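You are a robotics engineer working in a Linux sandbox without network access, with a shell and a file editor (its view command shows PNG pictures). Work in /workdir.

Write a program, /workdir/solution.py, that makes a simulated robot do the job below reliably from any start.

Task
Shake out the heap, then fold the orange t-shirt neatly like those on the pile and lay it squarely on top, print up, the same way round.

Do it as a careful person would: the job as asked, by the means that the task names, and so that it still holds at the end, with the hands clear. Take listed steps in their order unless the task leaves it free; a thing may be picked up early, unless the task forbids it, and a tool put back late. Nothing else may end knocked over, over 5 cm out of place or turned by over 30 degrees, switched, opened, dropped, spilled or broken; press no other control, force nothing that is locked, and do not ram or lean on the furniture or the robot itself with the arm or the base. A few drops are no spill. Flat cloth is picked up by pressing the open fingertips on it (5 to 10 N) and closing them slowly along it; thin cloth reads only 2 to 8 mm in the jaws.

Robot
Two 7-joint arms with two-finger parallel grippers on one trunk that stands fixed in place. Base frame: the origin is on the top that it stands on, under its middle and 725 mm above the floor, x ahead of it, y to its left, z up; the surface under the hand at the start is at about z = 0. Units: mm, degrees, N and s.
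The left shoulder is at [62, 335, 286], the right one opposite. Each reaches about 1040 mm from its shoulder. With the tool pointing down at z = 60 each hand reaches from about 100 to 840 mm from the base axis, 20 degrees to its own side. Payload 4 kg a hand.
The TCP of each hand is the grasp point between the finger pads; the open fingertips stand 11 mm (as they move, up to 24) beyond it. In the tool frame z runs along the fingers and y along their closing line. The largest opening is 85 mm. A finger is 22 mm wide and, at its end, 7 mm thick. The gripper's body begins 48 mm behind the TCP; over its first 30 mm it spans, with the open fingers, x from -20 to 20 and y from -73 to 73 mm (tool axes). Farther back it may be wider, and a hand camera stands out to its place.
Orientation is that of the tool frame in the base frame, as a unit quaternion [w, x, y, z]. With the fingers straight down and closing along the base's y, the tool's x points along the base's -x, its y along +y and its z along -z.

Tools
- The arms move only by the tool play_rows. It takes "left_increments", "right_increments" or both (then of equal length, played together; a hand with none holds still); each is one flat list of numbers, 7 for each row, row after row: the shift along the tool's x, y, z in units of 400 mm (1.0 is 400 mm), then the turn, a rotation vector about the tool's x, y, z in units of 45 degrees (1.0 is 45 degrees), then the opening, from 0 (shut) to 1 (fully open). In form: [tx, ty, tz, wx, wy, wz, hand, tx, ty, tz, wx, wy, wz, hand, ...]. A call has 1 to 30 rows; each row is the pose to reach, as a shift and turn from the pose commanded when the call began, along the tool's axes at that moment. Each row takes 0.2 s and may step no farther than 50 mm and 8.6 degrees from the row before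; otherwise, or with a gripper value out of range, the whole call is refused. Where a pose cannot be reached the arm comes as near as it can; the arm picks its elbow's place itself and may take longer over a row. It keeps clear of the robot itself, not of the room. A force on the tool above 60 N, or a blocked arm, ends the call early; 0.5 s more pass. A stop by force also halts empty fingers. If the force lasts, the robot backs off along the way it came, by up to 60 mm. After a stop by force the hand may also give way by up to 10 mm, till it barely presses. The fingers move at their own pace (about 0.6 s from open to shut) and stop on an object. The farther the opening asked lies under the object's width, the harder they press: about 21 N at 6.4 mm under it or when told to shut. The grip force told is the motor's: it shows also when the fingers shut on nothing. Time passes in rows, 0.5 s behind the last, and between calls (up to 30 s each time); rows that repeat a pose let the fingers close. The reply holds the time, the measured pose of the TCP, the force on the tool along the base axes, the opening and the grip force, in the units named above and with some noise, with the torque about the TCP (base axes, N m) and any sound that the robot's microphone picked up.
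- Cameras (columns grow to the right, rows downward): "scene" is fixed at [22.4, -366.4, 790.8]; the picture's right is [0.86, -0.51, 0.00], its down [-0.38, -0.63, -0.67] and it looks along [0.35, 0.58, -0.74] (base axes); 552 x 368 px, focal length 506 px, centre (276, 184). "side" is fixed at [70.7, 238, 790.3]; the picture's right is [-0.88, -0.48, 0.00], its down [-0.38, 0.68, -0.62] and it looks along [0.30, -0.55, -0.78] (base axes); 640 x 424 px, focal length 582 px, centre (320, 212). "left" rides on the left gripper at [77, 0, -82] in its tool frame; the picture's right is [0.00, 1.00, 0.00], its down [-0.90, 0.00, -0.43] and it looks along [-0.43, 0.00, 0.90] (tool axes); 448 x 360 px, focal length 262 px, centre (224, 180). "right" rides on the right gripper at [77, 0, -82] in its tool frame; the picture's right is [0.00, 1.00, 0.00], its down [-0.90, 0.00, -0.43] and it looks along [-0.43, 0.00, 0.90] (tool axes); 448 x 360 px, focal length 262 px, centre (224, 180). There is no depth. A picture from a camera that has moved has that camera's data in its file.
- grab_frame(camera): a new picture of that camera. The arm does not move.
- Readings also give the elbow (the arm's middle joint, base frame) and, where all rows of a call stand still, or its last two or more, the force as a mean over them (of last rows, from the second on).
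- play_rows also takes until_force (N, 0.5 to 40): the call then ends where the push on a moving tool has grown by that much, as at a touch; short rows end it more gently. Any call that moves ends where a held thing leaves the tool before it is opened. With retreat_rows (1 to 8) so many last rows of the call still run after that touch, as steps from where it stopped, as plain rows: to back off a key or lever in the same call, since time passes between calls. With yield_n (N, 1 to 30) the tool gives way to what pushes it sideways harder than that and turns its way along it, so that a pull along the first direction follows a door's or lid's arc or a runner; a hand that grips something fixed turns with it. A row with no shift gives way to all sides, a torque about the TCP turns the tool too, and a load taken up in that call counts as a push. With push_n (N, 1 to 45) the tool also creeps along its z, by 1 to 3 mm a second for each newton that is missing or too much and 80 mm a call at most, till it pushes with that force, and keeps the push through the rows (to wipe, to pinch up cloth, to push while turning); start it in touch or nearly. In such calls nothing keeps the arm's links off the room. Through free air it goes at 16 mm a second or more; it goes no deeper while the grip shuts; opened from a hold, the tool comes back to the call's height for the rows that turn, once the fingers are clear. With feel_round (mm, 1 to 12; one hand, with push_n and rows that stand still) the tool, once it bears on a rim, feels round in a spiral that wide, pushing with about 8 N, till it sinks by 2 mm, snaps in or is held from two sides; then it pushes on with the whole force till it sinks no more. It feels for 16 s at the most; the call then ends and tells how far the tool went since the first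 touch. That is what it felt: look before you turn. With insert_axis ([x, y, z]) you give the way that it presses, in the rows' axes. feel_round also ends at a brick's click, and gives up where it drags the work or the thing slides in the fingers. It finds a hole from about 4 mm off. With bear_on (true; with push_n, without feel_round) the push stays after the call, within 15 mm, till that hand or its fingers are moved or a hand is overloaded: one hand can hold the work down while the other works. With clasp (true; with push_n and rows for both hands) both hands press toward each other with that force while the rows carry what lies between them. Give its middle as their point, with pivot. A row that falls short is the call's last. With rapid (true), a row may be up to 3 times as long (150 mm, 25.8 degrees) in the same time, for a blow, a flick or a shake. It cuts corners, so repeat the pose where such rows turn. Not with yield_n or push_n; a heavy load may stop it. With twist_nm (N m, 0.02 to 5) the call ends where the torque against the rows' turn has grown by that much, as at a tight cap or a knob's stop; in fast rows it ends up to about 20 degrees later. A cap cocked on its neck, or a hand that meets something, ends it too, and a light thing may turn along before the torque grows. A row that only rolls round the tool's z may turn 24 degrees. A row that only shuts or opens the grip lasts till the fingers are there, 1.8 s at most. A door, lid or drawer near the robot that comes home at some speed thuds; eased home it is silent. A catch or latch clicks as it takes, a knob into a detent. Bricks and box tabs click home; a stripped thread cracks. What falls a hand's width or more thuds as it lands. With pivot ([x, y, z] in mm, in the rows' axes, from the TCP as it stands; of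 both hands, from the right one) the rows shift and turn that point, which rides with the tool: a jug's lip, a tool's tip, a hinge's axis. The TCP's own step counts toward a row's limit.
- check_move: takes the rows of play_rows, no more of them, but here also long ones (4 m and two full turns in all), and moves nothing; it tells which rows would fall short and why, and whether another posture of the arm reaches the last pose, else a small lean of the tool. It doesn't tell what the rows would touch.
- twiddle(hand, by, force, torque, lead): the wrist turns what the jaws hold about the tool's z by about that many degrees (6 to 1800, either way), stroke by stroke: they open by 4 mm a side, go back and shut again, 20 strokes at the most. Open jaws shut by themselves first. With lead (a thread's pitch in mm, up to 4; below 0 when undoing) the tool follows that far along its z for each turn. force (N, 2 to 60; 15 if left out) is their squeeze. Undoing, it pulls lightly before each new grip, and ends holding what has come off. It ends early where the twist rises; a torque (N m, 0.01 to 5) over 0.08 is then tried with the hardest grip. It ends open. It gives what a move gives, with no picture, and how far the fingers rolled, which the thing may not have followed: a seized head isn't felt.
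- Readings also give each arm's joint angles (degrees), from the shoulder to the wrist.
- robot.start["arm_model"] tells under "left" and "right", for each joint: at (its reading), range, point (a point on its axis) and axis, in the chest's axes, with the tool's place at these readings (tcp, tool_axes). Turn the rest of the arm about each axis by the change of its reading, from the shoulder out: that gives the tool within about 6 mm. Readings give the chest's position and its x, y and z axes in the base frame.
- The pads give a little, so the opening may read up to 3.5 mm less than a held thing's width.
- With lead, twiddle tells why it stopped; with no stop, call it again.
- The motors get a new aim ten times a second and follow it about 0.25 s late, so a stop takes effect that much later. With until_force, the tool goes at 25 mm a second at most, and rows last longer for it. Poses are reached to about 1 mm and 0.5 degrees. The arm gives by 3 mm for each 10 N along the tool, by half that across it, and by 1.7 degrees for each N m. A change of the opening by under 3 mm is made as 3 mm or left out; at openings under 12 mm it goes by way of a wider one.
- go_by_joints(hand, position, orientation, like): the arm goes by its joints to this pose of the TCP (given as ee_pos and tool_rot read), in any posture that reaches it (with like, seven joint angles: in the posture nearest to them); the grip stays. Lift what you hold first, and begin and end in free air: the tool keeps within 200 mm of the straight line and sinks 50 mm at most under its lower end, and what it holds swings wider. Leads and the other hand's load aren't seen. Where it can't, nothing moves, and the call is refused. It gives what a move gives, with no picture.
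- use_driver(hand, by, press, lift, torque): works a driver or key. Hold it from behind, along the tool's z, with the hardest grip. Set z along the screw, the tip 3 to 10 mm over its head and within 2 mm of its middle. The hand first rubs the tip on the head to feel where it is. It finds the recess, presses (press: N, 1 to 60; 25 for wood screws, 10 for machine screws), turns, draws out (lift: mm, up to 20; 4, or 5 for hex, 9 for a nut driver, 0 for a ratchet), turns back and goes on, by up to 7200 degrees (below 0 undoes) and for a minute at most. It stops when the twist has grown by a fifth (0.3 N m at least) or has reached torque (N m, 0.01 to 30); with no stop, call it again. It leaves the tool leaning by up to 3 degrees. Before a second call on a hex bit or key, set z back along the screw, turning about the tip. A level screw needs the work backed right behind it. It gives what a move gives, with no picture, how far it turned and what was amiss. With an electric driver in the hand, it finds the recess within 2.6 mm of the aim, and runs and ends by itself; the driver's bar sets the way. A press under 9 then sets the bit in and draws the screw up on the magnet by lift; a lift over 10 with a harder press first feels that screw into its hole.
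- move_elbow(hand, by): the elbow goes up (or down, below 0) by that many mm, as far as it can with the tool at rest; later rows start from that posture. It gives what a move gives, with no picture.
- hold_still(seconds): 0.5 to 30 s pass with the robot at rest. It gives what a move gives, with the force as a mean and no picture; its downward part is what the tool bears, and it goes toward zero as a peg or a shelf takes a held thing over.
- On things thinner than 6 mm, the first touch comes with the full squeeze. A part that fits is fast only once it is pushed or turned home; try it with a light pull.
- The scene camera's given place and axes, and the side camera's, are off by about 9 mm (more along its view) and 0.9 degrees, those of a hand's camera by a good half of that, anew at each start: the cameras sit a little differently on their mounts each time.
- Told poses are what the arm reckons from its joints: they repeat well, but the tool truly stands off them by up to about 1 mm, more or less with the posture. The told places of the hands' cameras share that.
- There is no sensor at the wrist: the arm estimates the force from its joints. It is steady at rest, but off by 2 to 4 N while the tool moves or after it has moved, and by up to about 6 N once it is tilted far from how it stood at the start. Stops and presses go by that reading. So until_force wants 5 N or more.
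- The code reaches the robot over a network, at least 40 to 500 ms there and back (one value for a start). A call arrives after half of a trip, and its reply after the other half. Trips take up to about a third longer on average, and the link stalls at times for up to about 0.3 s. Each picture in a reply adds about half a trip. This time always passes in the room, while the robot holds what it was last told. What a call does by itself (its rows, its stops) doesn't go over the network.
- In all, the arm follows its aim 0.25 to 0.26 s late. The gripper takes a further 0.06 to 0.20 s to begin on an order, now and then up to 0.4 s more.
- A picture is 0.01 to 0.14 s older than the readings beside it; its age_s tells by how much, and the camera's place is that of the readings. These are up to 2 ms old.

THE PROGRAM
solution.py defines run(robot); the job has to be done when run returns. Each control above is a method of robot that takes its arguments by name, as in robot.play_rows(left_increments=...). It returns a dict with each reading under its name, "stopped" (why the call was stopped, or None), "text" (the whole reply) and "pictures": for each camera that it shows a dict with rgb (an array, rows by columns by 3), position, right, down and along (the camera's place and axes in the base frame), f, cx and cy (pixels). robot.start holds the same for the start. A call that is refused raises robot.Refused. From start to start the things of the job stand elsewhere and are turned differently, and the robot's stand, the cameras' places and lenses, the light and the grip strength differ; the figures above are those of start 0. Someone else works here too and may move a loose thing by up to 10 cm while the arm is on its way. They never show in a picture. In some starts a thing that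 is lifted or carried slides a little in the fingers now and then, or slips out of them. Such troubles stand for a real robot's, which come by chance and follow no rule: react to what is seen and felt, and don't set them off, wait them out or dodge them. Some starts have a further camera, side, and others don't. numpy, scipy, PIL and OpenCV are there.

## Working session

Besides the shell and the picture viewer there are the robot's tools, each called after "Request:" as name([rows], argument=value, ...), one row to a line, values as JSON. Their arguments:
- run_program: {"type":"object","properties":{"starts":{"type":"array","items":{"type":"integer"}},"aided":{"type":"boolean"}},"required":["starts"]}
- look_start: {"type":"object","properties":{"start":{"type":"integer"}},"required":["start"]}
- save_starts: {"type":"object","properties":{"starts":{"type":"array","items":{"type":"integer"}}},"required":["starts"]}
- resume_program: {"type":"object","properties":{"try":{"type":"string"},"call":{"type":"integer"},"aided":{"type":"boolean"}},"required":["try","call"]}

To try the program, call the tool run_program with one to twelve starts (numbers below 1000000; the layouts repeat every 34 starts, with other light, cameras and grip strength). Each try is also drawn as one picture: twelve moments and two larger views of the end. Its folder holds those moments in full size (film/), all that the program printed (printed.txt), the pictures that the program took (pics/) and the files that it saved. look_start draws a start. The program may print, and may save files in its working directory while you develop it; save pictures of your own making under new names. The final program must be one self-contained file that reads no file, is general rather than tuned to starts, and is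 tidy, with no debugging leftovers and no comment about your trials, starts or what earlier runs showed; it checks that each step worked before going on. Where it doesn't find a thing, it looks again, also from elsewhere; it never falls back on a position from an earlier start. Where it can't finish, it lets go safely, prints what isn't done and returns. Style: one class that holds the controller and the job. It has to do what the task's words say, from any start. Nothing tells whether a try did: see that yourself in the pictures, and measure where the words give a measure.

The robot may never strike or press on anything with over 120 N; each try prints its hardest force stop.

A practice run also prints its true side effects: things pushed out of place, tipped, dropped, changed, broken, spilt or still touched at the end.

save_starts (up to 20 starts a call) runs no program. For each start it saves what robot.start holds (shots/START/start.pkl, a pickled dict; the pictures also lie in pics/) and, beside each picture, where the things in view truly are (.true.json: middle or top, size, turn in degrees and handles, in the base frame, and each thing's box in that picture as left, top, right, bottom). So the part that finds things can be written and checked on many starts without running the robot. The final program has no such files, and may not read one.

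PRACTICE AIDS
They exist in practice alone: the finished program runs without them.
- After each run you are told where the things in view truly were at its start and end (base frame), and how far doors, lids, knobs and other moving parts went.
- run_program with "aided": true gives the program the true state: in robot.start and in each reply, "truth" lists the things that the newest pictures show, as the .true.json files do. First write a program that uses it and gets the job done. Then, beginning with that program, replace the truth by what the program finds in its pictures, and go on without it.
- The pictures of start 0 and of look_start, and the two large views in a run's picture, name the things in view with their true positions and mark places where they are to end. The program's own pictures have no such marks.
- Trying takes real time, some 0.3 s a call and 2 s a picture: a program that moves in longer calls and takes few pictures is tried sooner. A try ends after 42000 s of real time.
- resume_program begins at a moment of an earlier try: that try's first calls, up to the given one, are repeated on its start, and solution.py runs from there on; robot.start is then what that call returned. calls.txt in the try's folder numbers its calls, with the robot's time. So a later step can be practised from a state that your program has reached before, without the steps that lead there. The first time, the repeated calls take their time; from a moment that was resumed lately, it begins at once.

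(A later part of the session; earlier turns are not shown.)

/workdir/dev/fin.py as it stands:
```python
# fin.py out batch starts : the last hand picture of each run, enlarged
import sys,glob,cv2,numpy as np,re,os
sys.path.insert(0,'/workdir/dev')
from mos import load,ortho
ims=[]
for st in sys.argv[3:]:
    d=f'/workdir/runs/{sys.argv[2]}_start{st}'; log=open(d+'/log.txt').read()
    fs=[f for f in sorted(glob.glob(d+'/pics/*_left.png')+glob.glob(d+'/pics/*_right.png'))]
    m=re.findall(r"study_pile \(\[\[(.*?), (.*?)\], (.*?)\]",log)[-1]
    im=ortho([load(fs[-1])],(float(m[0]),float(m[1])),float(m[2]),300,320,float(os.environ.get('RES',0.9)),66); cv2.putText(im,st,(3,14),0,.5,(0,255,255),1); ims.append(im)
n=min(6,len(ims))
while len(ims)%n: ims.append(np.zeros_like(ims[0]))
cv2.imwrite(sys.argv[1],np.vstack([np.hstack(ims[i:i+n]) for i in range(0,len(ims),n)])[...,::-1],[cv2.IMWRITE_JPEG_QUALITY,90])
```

Request:
run_program(starts=[170,171,172,173,174,176,181,182,183,185,195,202])

```text
start 170: the program ran to its end; ended at 389 s after 141 calls; force stops 0; side effects: none; picture: runs/019_start170/film.png
truly, at the start (base frame, mm): orange t-shirt middle [312.0, 15.0, 32.0], its own corners (two of the hem, then the upper outer ends) [[269.0, -52.0, 1.0], [306.0, 12.0, 1.0], [421.0, -4.0, 1.0], [218.0, 16.0, 1.0]], the middle of its top edge [380.0, 69.0, 5.0], 21% lying open; checked duster middle [525.0, -221.0, 21.0], its own corners [[520.0, -249.0, 1.0], [482.0, -140.0, 1.0], [514.0, -173.0, 44.0], [542.0, -359.0, 1.0]], 21% lying open; folded orange t-shirt middle [345.0, -415.0, 37.0], turned -29.0 degrees; folded orange t-shirt middle [342.0, -407.0, 16.0], turned -31.0 degrees; shirt board middle [344.0, -408.0, 3.0], turned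 -30.0 degrees
truly, at the end (base frame, mm): orange t-shirt middle [348.0, -418.0, 60.0], its own corners (two of the hem, then the upper outer ends) [[376.0, -305.0, 65.0], [423.0, -350.0, 62.0], [306.0, -379.0, 61.0], [403.0, -439.0, 57.0]], the middle of its top edge [384.0, -328.0, 60.0], 26% lying open; folded orange t-shirt middle [345.0, -415.0, 37.0], turned -29.0 degrees; folded orange t-shirt middle [342.0, -407.0, 16.0], turned -31.0 degrees; shirt board middle [344.0, -408.0, 3.0], turned -30.0 degrees; checked duster middle [524.0, -221.0, 21.0], its own corners [[520.0, -249.0, 1.0], [482.0, -141.0, 1.0], [509.0, -173.0, 42.0], [542.0, -359.0, 1.0]], 22% lying open

start 171: the program ran to its end; ended at 385 s after 139 calls; force stops 0; side effects: none; picture: runs/019_start171/film.png
truly, at the start (base frame, mm): orange t-shirt middle [447.0, -297.0, 32.0], its own corners (two of the hem, then the upper outer ends) [[368.0, -305.0, 1.0], [440.0, -294.0, 1.0], [500.0, -394.0, 1.0], [389.0, -223.0, 1.0]], the middle of its top edge [531.0, -317.0, 5.0], 21% lying open; checked duster middle [415.0, -577.0, 21.0], its own corners [[392.0, -593.0, 1.0], [442.0, -490.0, 1.0], [441.0, -536.0, 44.0], [330.0, -687.0, 1.0]], 21% lying open; folded orange t-shirt middle [151.0, -534.0, 37.0], turned -94.0 degrees; folded orange t-shirt middle [157.0, -528.0, 16.0], turned -96.0 degrees; shirt board middle [157.0, -530.0, 3.0], turned -95.0 degrees
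truly, at the end (base frame, mm): orange t-shirt middle [142.0, -527.0, 60.0], its own corners (two of the hem, then the upper outer ends) [[223.0, -452.0, 49.0], [239.0, -604.0, 54.0], [181.0, -497.0, 75.0], [171.0, -550.0, 62.0]], the middle of its top edge [253.0, -506.0, 49.0], 30% lying open; folded orange t-shirt middle [151.0, -534.0, 37.0], turned -94.0 degrees; folded orange t-shirt middle [157.0, -528.0, 16.0], turned -96.0 degrees; shirt board middle [157.0, -530.0, 3.0], turned -95.0 degrees; checked duster middle [414.0, -578.0, 21.0], its own corners [[392.0, -593.0, 1.0], [442.0, -490.0, 1.0], [439.0, -543.0, 43.0], [330.0, -687.0, 1.0]], 21% lying open

start 172: the program ran to its end; ended at 412 s after 173 calls; force stops 0; side effects: none; picture: runs/019_start172/film.png
truly, at the start (base frame, mm): orange t-shirt middle [347.0, 11.0, 32.0], its own corners (two of the hem, then the upper outer ends) [[301.0, -54.0, 1.0], [340.0, 8.0, 1.0], [455.0, -11.0, 1.0], [252.0, 15.0, 1.0]], the middle of its top edge [416.0, 63.0, 5.0], 21% lying open; folded orange t-shirt middle [342.0, -412.0, 37.0], turned -42.0 degrees; checked duster middle [525.0, -221.0, 21.0], its own corners [[520.0, -249.0, 1.0], [482.0, -140.0, 1.0], [514.0, -173.0, 44.0], [542.0, -359.0, 1.0]], 21% lying open; folded orange t-shirt middle [341.0, -403.0, 16.0], turned -45.0 degrees; shirt board middle [342.0, -405.0, 3.0], turned -43.0 degrees
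truly, at the end (base frame, mm): orange t-shirt middle [341.0, -412.0, 60.0], its own corners (two of the hem, then the upper outer ends) [[393.0, -331.0, 64.0], [422.0, -354.0, 57.0], [304.0, -372.0, 62.0], [380.0, -422.0, 57.0]], the middle of its top edge [422.0, -351.0, 61.0], 25% lying open; folded orange t-shirt middle [342.0, -412.0, 37.0], turned -42.0 degrees; folded orange t-shirt middle [341.0, -403.0, 16.0], turned -45.0 degrees; shirt board middle [342.0, -405.0, 3.0], turned -43.0 degrees; checked duster middle [524.0, -221.0, 21.0], its own corners [[520.0, -249.0, 1.0], [482.0, -141.0, 1.0], [512.0, -173.0, 43.0], [542.0, -359.0, 1.0]], 22% lying open

start 173: the program ran to its end; ended at 383 s after 143 calls; force stops 0; side effects: club tee is still touched; picture: runs/019_start173/film.png
truly, at the start (base frame, mm): orange t-shirt middle [412.0, -300.0, 32.0], its own corners (two of the hem, then the upper outer ends) [[333.0, -293.0, 1.0], [406.0, -296.0, 1.0], [447.0, -405.0, 1.0], [369.0, -216.0, 1.0]], the middle of its top edge [492.0, -335.0, 5.0], 20% lying open; checked duster middle [415.0, -577.0, 21.0], its own corners [[391.0, -593.0, 1.0], [442.0, -490.0, 1.0], [441.0, -536.0, 44.0], [329.0, -687.0, 1.0]], 21% lying open; folded orange t-shirt middle [109.0, -512.0, 37.0], turned -92.0 degrees
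truly, at the end (base frame, mm): orange t-shirt middle [120.0, -487.0, 54.0], its own corners (two of the hem, then the upper outer ends) [[223.0, -409.0, 9.0], [199.0, -528.0, 63.0], [132.0, -457.0, 62.0], [181.0, -330.0, 8.0]], the middle of its top edge [212.0, -511.0, 50.0], 33% lying open; folded orange t-shirt middle [109.0, -513.0, 37.0], turned -92.0 degrees; folded orange t-shirt middle [115.0, -507.0, 16.0], turned -95.0 degrees; shirt board middle [115.0, -508.0, 3.0], turned -94.0 degrees; checked duster middle [415.0, -577.0, 21.0], its own corners [[391.0, -593.0, 1.0], [442.0, -490.0, 1.0], [441.0, -536.0, 44.0], [329.0, -687.0, 1.0]], 21% lying open
Not done: the shirt isn't neatly on the pile, because the shirt doesn't lie squarely on the pile

start 174: the program ran to its end; ended at 41 s after 31 calls; force stops 0; side effects: none; picture: runs/019_start174/film.png
truly, at the start (base frame, mm): orange t-shirt middle [469.0, -149.0, 32.0], its own corners (two of the hem, then the upper outer ends) [[414.0, -206.0, 1.0], [461.0, -151.0, 1.0], [572.0, -188.0, 1.0], [376.0, -130.0, 1.0]], the middle of its top edge [546.0, -108.0, 5.0], 20% lying open; folded orange t-shirt middle [458.0, -536.0, 37.0], turned -75.0 degrees; folded orange t-shirt middle [462.0, -528.0, 16.0], turned -78.0 degrees; shirt board middle [462.0, -530.0, 3.0], turned -76.0 degrees
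truly, at the end (base frame, mm): orange t-shirt middle [469.0, -149.0, 32.0], its own corners (two of the hem, then the upper outer ends) [[414.0, -206.0, 1.0], [461.0, -151.0, 1.0], [572.0, -188.0, 1.0], [376.0, -130.0, 1.0]], the middle of its top edge [546.0, -108.0, 5.0], 20% lying open; folded orange t-shirt middle [458.0, -536.0, 37.0], turned -75.0 degrees; folded orange t-shirt middle [462.0, -528.0, 16.0], turned -78.0 degrees; shirt board middle [462.0, -530.0, 3.0], turned -76.0 degrees
Not done: the shirt isn't neatly on the pile, because the pile can't be made out

start 176: the program ran to its end; ended at 364 s after 142 calls; force stops 0; side effects: none; picture: runs/019_start176/film.png
truly, at the start (base frame, mm): orange t-shirt middle [468.0, -173.0, 32.0], its own corners (two of the hem, then the upper outer ends) [[396.0, -207.0, 1.0], [461.0, -172.0, 1.0], [550.0, -247.0, 1.0], [389.0, -122.0, 1.0]], the middle of its top edge [554.0, -164.0, 5.0], 21% lying open; folded orange t-shirt middle [550.0, -541.0, 37.0], turned -46.0 degrees; checked duster middle [701.0, -327.0, 21.0], its own corners [[696.0, -355.0, 1.0], [659.0, -246.0, 1.0], [691.0, -279.0, 44.0], [718.0, -465.0, 1.0]], 21% lying open; folded orange t-shirt middle [550.0, -532.0, 16.0], turned -49.0 degrees; shirt board middle [551.0, -534.0, 3.0], turned -47.0 degrees
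truly, at the end (base frame, mm): orange t-shirt middle [489.0, -484.0, 41.0], its own corners (two of the hem, then the upper outer ends) [[495.0, -537.0, 86.0], [580.0, -626.0, 53.0], [449.0, -421.0, 22.0], [530.0, -404.0, 19.0]], the middle of its top edge [474.0, -337.0, 2.0], 34% lying open; folded orange t-shirt middle [550.0, -541.0, 37.0], turned -46.0 degrees; folded orange t-shirt middle [550.0, -532.0, 16.0], turned -49.0 degrees; shirt board middle [551.0, -534.0, 3.0], turned -47.0 degrees; checked duster middle [701.0, -327.0, 21.0], its own corners [[696.0, -355.0, 1.0], [659.0, -247.0, 1.0], [691.0, -279.0, 44.0], [718.0, -465.0, 1.0]], 21% lying open

start 181: the program ran to its end; ended at 571 s after 175 calls; force stops 0; side effects: none; picture: runs/019_start181/film.png
truly, at the start (base frame, mm): orange t-shirt middle [432.0, 7.0, 32.0], its own corners (two of the hem, then the upper outer ends) [[406.0, -68.0, 1.0], [426.0, 2.0, 1.0], [542.0, 16.0, 1.0], [340.0, -16.0, 1.0]], the middle of its top edge [484.0, 76.0, 5.0], 21% lying open; folded orange t-shirt middle [366.0, -450.0, 37.0], turned -19.0 degrees; checked duster middle [595.0, -221.0, 21.0], its own corners [[590.0, -249.0, 1.0], [553.0, -140.0, 1.0], [585.0, -173.0, 44.0], [612.0, -359.0, 1.0]], 21% lying open; folded orange t-shirt middle [362.0, -443.0, 16.0], turned -21.0 degrees; shirt board middle [364.0, -444.0, 3.0], turned -20.0 degrees
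truly, at the end (base frame, mm): orange t-shirt middle [271.0, 47.0, 6.0], its own corners (two of the hem, then the upper outer ends) [[305.0, -186.0, 19.0], [514.0, 16.0, 15.0], [347.0, 293.0, 8.0], [73.0, 0.0, 1.0]], the middle of its top edge [122.0, 162.0, 2.0], 87% lying open
Not done: the shirt isn't neatly on the pile, because the shirt doesn't come to lie flat

start 182: the program ran to its end; ended at 403 s after 165 calls; force stops 0; side effects: none; picture: runs/019_start182/film.png
truly, at the start (base frame, mm): orange t-shirt middle [460.0, -55.0, 32.0], its own corners (two of the hem, then the upper outer ends) [[390.0, -94.0, 1.0], [452.0, -55.0, 1.0], [547.0, -123.0, 1.0], [377.0, -10.0, 1.0]], the middle of its top edge [545.0, -40.0, 5.0], 21% lying open; folded orange t-shirt middle [453.0, -484.0, 37.0], turned -32.0 degrees; folded orange t-shirt middle [450.0, -476.0, 16.0], turned -35.0 degrees; shirt board middle [451.0, -477.0, 3.0], turned -34.0 degrees; checked duster middle [631.0, -256.0, 21.0], its own corners [[626.0, -284.0, 1.0], [588.0, -175.0, 1.0], [620.0, -208.0, 44.0], [648.0, -394.0, 1.0]], 21% lying open
truly, at the end (base frame, mm): orange t-shirt middle [448.0, -479.0, 64.0], its own corners (two of the hem, then the upper outer ends) [[490.0, -378.0, 61.0], [470.0, -403.0, 62.0], [455.0, -496.0, 70.0], [491.0, -480.0, 69.0]], the middle of its top edge [513.0, -402.0, 62.0], 24% lying open; folded orange t-shirt middle [453.0, -484.0, 37.0], turned -32.0 degrees; folded orange t-shirt middle [450.0, -476.0, 16.0], turned -35.0 degrees; shirt board middle [452.0, -477.0, 3.0], turned -34.0 degrees; checked duster middle [631.0, -256.0, 21.0], its own corners [[626.0, -284.0, 1.0], [589.0, -176.0,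 1.0], [620.0, -208.0, 44.0], [648.0, -394.0, 1.0]], 21% lying open

start 183: the program ran to its end; ended at 421 s after 171 calls; force stops 0; side effects: none; picture: runs/019_start183/film.png
truly, at the start (base frame, mm): orange t-shirt middle [502.0, -340.0, 32.0], its own corners (two of the hem, then the upper outer ends) [[425.0, -359.0, 1.0], [495.0, -338.0, 1.0], [569.0, -428.0, 1.0], [434.0, -275.0, 1.0]], the middle of its top edge [589.0, -347.0, 5.0], 20% lying open; checked duster middle [465.0, -627.0, 21.0], its own corners [[442.0, -643.0, 1.0], [492.0, -540.0, 1.0], [492.0, -586.0, 44.0], [380.0, -737.0, 1.0]], 21% lying open; folded orange t-shirt middle [204.0, -618.0, 37.0], turned -91.0 degrees; folded orange t-shirt middle [210.0, -612.0, 16.0], turned -94.0 degrees; shirt board middle [209.0, -613.0, 3.0], turned -92.0 degrees
truly, at the end (base frame, mm): orange t-shirt middle [211.0, -553.0, 49.0], its own corners (two of the hem, then the upper outer ends) [[114.0, -595.0, 82.0], [175.0, -684.0, 49.0], [246.0, -482.0, 23.0], [253.0, -458.0, 15.0]], the middle of its top edge [312.0, -456.0, 2.0], 32% lying open; folded orange t-shirt middle [204.0, -618.0, 37.0], turned -91.0 degrees; folded orange t-shirt middle [210.0, -612.0, 16.0], turned -94.0 degrees; shirt board middle [209.0, -613.0, 3.0], turned -92.0 degrees; checked duster middle [465.0, -627.0, 21.0], its own corners [[442.0, -643.0, 1.0], [492.0, -540.0, 1.0], [492.0, -586.0, 44.0], [380.0, -737.0, 1.0]], 21% lying open

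start 185: the program ran to its end; ended at 405 s after 152 calls; force stops 0; side effects: none; picture: runs/019_start185/film.png
truly, at the start (base frame, mm): orange t-shirt middle [433.0, -343.0, 32.0], its own corners (two of the hem, then the upper outer ends) [[357.0, -366.0, 1.0], [425.0, -341.0, 1.0], [504.0, -427.0, 1.0], [361.0, -282.0, 1.0]], the middle of its top edge [519.0, -345.0, 5.0], 20% lying open; checked duster middle [465.0, -627.0, 21.0], its own corners [[441.0, -643.0, 1.0], [492.0, -540.0, 1.0], [491.0, -586.0, 44.0], [379.0, -737.0, 1.0]], 21% lying open; folded orange t-shirt middle [164.0, -629.0, 37.0], turned -71.0 degrees; folded orange t-shirt middle [167.0, -621.0, 16.0], turned -73.0 degrees; shirt board middle [167.0, -623.0, 3.0], turned -72.0 degrees
truly, at the end (base frame, mm): orange t-shirt middle [161.0, -627.0, 60.0], its own corners (two of the hem, then the upper outer ends) [[245.0, -564.0, 72.0], [260.0, -624.0, 65.0], [165.0, -618.0, 66.0], [174.0, -667.0, 61.0]], the middle of its top edge [251.0, -594.0, 66.0], 27% lying open; folded orange t-shirt middle [164.0, -629.0, 37.0], turned -71.0 degrees; folded orange t-shirt middle [167.0, -621.0, 16.0], turned -73.0 degrees; shirt board middle [167.0, -623.0, 3.0], turned -72.0 degrees; checked duster middle [465.0, -627.0, 21.0], its own corners [[441.0, -643.0, 1.0], [492.0, -540.0, 1.0], [491.0, -586.0, 44.0], [379.0, -737.0, 1.0]], 21% lying open

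start 195: the program ran to its end; ended at 347 s after 139 calls; force stops 0; side effects: none; picture: runs/019_start195/film.png
truly, at the start (base frame, mm): orange t-shirt middle [415.0, -12.0, 32.0], its own corners (two of the hem, then the upper outer ends) [[383.0, -85.0, 1.0], [409.0, -17.0, 1.0], [526.0, -13.0, 1.0], [322.0, -26.0, 1.0]], the middle of its top edge [474.0, 52.0, 5.0], 20% lying open; checked duster middle [560.0, -256.0, 21.0], its own corners [[555.0, -284.0, 1.0], [518.0, -175.0, 1.0], [550.0, -208.0, 44.0], [577.0, -394.0, 1.0]], 21% lying open; folded orange t-shirt middle [316.0, -458.0, 37.0], turned -23.0 degrees; folded orange t-shirt middle [313.0, -450.0, 16.0], turned -25.0 degrees; shirt board middle [314.0, -451.0, 3.0], turned -24.0 degrees
truly, at the end (base frame, mm): orange t-shirt middle [340.0, -480.0, 67.0], its own corners (two of the hem, then the upper outer ends) [[326.0, -336.0, 66.0], [374.0, -372.0, 63.0], [332.0, -516.0, 103.0], [388.0, -478.0, 68.0]], the middle of its top edge [415.0, -483.0, 73.0], 26% lying open; folded orange t-shirt middle [316.0, -458.0, 37.0], turned -23.0 degrees; folded orange t-shirt middle [313.0, -450.0, 16.0], turned -25.0 degrees; shirt board middle [314.0, -451.0, 3.0], turned -24.0 degrees; checked duster middle [560.0, -256.0, 21.0], its own corners [[555.0, -284.0, 1.0], [518.0, -176.0, 1.0], [550.0, -209.0, 43.0], [577.0, -394.0, 1.0]], 22% lying open
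Not done: the shirt isn't neatly on the pile, because the shirt doesn't lie squarely on the pile

start 202: the program ran to its end; ended at 42 s after 31 calls; force stops 0; side effects: none; picture: runs/019_start202/film.png
truly, at the start (base frame, mm): orange t-shirt middle [263.0, 31.0, 32.0], its own corners (two of the hem, then the upper outer ends) [[229.0, -40.0, 1.0], [257.0, 27.0, 1.0], [374.0, 27.0, 1.0], [170.0, 20.0, 1.0]], the middle of its top edge [324.0, 94.0, 5.0], 21% lying open; checked duster middle [489.0, -186.0, 21.0], its own corners [[484.0, -213.0, 1.0], [447.0, -105.0, 1.0], [479.0, -138.0, 44.0], [506.0, -323.0, 1.0]], 21% lying open; folded orange t-shirt middle [349.0, -381.0, 37.0], turned -41.0 degrees; folded orange t-shirt middle [348.0, -373.0, 16.0], turned -43.0 degrees; shirt board middle [349.0, -374.0, 3.0], turned -42.0 degrees
truly, at the end (base frame, mm): orange t-shirt middle [263.0, 31.0, 32.0], its own corners (two of the hem, then the upper outer ends) [[229.0, -40.0, 1.0], [257.0, 27.0, 1.0], [374.0, 27.0, 1.0], [170.0, 20.0, 1.0]], the middle of its top edge [324.0, 94.0, 5.0], 21% lying open; folded orange t-shirt middle [349.0, -381.0, 37.0], turned -41.0 degrees; folded orange t-shirt middle [348.0, -373.0, 16.0], turned -43.0 degrees; shirt board middle [349.0, -374.0, 3.0], turned -42.0 degrees
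Not done: the shirt isn't neatly on the pile, because the pile can't be made out
```

```bash
cd /workdir; RES=1.0 python3 dev/fin.py /tmp/f.jpg 019 170 171 172 182 185 195 173 176 183; cat > dev/sum.sh <<'E'
#!/bin/bash
b=$1; shift
for s in "$@"; do echo -n "== $s $(tail -1 /workdir/runs/${b}_start$s/log.txt | cut -c1-13): "; grep -E "choose_place|pinch \(False|flat False|LOST|NO|play|nip_deeper|STUCK|collar|feel|study|align|plan_carry|deepen|hem None" /workdir/runs/${b}_start$s/log.txt | grep -v "see_shirt\|force on the tool changed" | sed -E "s/^\[[^]]*\] //; s/, 'T', False//; s/, 'n', 0//; s/plan_carry \(([0-9]+), .*(\([^()]*(\([^()]*\))?[^()]*\))\], 'size'/carry \1 \2/; s/, /,/g; s/'//g; s/choose_place/cp/; s/study_pile/sp/; s/edge_is_there/edge/; s/pinch \(False.*/pinchF/; s/\[\[\[/[/; s/[][]+/ /g" | cut -c1-110 | tr '\n' ';'; echo; done
E
chmod +x dev/sum.sh; dev/sum.sh 019 170 171 172 182 185 195 181 173 176 183
```

```text
== 170 [6018 388.8] : sp ( 346,-418 ,61 , 189,228 ,47);feel_pile (49,0);cp ( 261,-48 ,295,room,15, 0,0,2,0,3 );cp ( 280,-30 ,165,room,45, 0,0 );align  410,-37 ,164.6 ,289 ;align  143,185 ,296.3 ,437 ;align  134,185 ,298.4 ,447 ;sp ( 345,-416 ,61 , 189,228 ,46);carry 3 (0,(12,12),3), 191,229 );
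== 171 [5920 384.1] : sp ( 154,-531 ,355 , 189,222 ,40);feel_pile (50,0);cp ( 288,-40 ,512,room,55, 4,0,0,0,0 );cp ( 400,-45 ,150,room,70, 0,0 );align  512,-156 ,135.2 ,348 ;align  506,-155 ,151.7 ,425 ;deepen ;nip_deeper ( left ,True, 3.6,3.6 );deepen ;align  511,-152 ,153.0 ,433 ;sp ( 153,-536 ,358 , 187,230 ,41);carry 2 (180,(12,12),2), 225,222 );
== 172 [5693 411.8] : sp ( 342,-407 ,47 , 187,227 ,40);feel_pile (46,0);cp ( 269,-33 ,296,room,23, 0,2,2,2,1 );cp ( 295,15 ,210,room,49, 0,0 );edge left NO;pinchF;cp ( 295,15 ,210,room,49, 0,0 );edge left NO;pinchF;cp ( 295,15 ,210,room,49, 0,0 );edge left NO;pinchF;cp ( 295,15 ,210,room,49, 0,0 );align  397,78 ,204.2 ,290 ;align  150,203 ,297.4 ,431 ;align  138,206 ,300.2 ,438 ;sp ( 341,-412 ,47 , 186,228 ,41);carry 0 (0,(12,12),0), 194,226 );
== 182 [6006 401.8] : sp ( 451,-484 ,55 , 188,219 ,44);feel_pile (48,0);cp ( 325,-60 ,220,room,53, 0,0,1,0,0 );cp ( 400,-45 ,135,room,53, 1,0 );align  504,-118 ,134.6 ,285 ;align  502,102 ,226.6 ,406 ;collar_shows no;align  512,102 ,221.9 ,427 ;align  521,103 ,221.2 ,437 ;sp ( 453,-482 ,56 , 188,221 ,45);carry 0 (0,(12,12),0), 182,227 );
== 185 [5643 404.4] : sp ( 162,-621 ,19 , 187,221 ,39);feel_pile (49,0);cp ( 355,-120 ,229,room,75, 1,0,0,0,0 );cp ( 400,-45 ,120,room,105, 0,1 );align  507,-142 ,132.6 ,315 ;align  516,67 ,230.5 ,434 ;align  517,72 ,231.7 ,438 ;sp ( 165,-627 ,19 , 186,220 ,36);carry 2 (0,(12,12),2), 187,221 );play  stopped in row 12 (left hand): the arm was blocked (arm near the other arm); the commanded pose is now t;
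== 195 [5501 346.4] : sp ( 321,-458 ,66 , 187,227 ,44);feel_pile (47,0);cp ( 246,-86 ,263,room,18, 2,0,0,8,2 );cp ( 340,-45 ,240,room,48, 0,1 );align  402,61 ,239.2 ,291 ;align  279,170 ,261.4 ,436 ;align  276,170 ,261.4 ,438 ;sp ( 314,-460 ,66 , 187,226 ,45);carry 10 (0,(12,12),7), 187,226 );
== 181 [7824 570.9] : sp ( 361,-454 ,72 , 187,227 ,45);feel_pile (44,0);cp ( 287,-104 ,268,room,-13, 0,0,2,0,7 );cp ( 370,-15 ,240,room,45, 0,0 );edge left NO;pinchF;cp ( 370,-15 ,240,room,45, 0,0 );align  437,88 ,229.4 ,308 ;align  357,-268 ,114.0 ,513 ;lies_flat False;cp ( 400,0 ,225,room,32, 0,0 );align  422,86 ,244.8 ,342 ;find_hem None;cp ( 370,-15 ,240,room,45, 0,0 );deepen ;play  right hand out of reach,approached as far as the arm can: row 5 (row 5: joint 4 at its end (1 is at the ;play  right hand out of reach,approached as far as the arm can: row 10 (row 10: joint 4 at its end (1 is at th;nip_deeper ( right ,True, 3.7,0.0 );pinchF;find_hem None;cp ( 350,8 ,210,room,45, 16,0 );deepen ;deepen ;play  right hand out of reach,approached as far as the arm can: row 3 (row 3: joint 4 at its end (1 is at the ;play  right hand out of reach,approached as far as the arm can: row 3 (row 3: joint 4 at its end (1 is at the ;nip_deeper ( left,right ,True, 35.9,35.9 );lay LOST;align  286,162 ,269.4 ,601 ;cp ( 220,135 ,150,room,15, 0,0 );deepen ;nip_deeper ( right ,True, 2.2,4.8 );align  106,224 ,314.5 ,419 ;cp ( 252,76 ,137,room,15, 22,3 );
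== 173 [5732 382.2] : sp ( 120,-508 ,358 , 186,219 ,40);feel_pile (47,0);cp ( 340,-120 ,598,room,68, 0,0,0,4,0 );cp ( 400,-45 ,150,room,75, 0,0 );align  509,-100 ,149.5 ,284 ;align  474,90 ,233.3 ,424 ;align  477,91 ,233.0 ,430 ;sp ( 113,-513 ,358 , 187,224 ,37);carry 0 (140,None,0), 191,218 );
== 176 [5572 363.6] : sp ( 548,-542 ,44 , 187,225 ,36);feel_pile (49,0);cp ( 430,-120 ,299,room,51, 0,0,0,0,0 );cp ( 400,-45 ,210,room,74, 0,0 );align  498,19 ,200.3 ,294 ;align  309,100 ,298.8 ,429 ;align  306,106 ,299.7 ,436 ;sp ( 550,-541 ,44 , 188,226 ,35);carry 0 (0,None,0), 179,226 );
== 183 [6407 421.0] : sp ( 203,-614 ,359 , 186,230 ,29);feel_pile (46,0);cp ( 400,-45 ,614,room,108, 0,0,0,0,1 );cp ( 400,-45 ,135,room,122, 2,0 );align  455,-190 ,111.1 ,369 ;align  459,214 ,259.3 ,404 ;collar_shows no;align  469,205 ,256.6 ,433 ;align  467,211 ,257.4 ,440 ;sp ( 204,-619 ,358 , 187,224 ,28);carry 0 (0,None,0), 185,227 );deepen ;nip_deeper ( right ,True, 85.3,1.6 );lay LOST;sp ( 204,-619 ,0 , 188,230 ,29);carry 0 (0,None,0), 190,238 );deepen ;nip_deeper ( right ,True, 85.3,1.3 );
```

View /tmp/f.jpg

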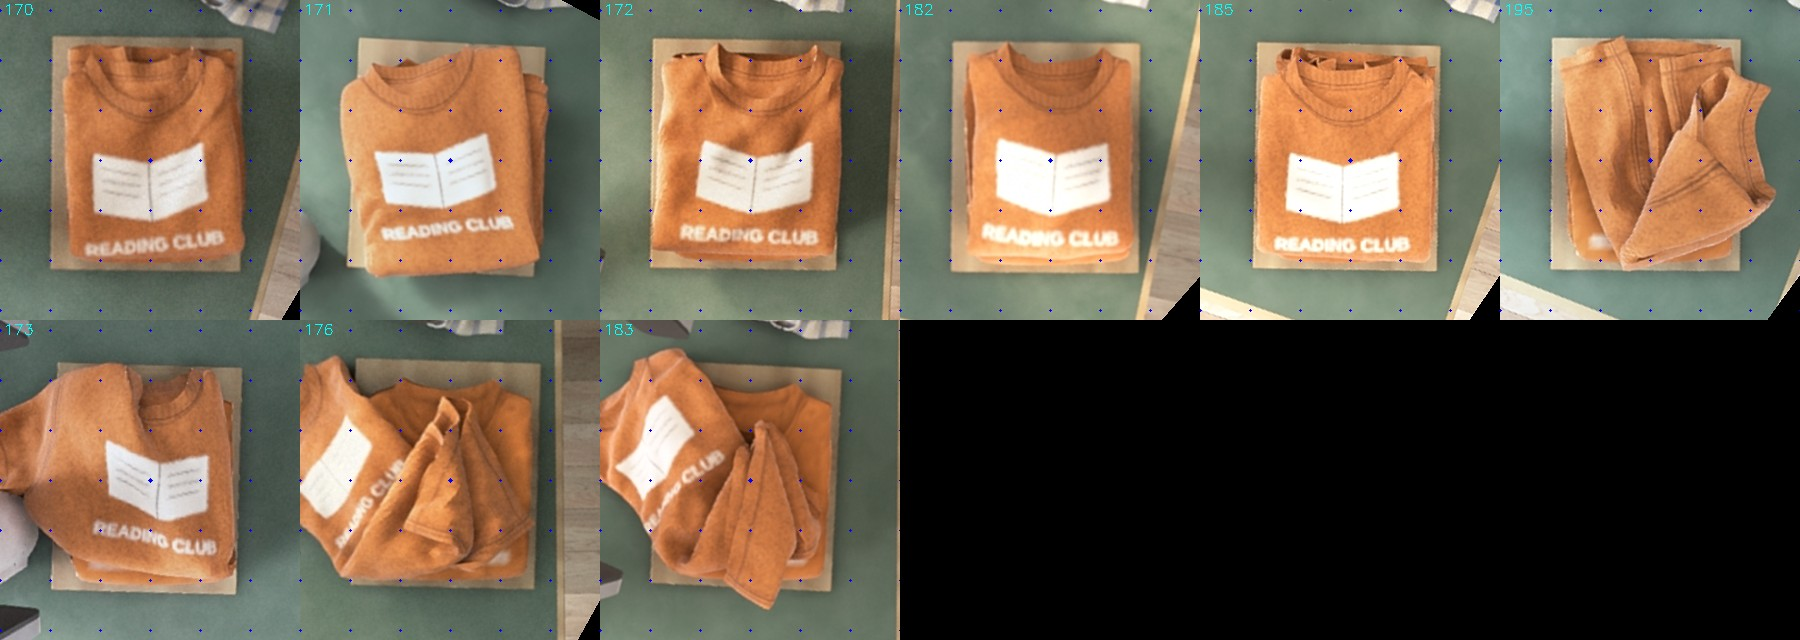

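```bash
cd /workdir; ls; ls dev | head -80; wc -l dev/main.py; ls tries 2>/dev/null | tail -30
```

```text
dev
pics
runs
shots
solution.py
start0
__pycache__
allfp.sh
allmock.sh
build.sh
cls.py
colours.py
core.py
core2.py
cv.py
ed.py
fin.py
fl.py
fp.py
hold.py
hv.py
kin.py
lay.py
lib.py
lib2.py
list.py
list2.py
list3.py
m_scene0.jpg
m_scene1.jpg
m_scene2.jpg
m_side0.jpg
m_side1.jpg
m_side2.jpg
main.py
main_009.py
main_012.py
main_013.py
main_015.py
main_016.py
main_017.py
mock.py
mock2.py
mont.py
mos.py
neck.py
o0.jpg
o1.jpg
o2.jpg
ortho.py
pick.py
piles.json
pinches.py
place.py
pv.py
scat.py
score.py
shots.py
sp.py
stages.py
sum.sh
sym.py
t.jpg
t2.jpg
t_kin.py
tc.py
tile.py
tv.py
variants.py
variants0.py
wall.py
wc.npz
why.py
wrap.py
wv.py
1278 dev/main.py
```

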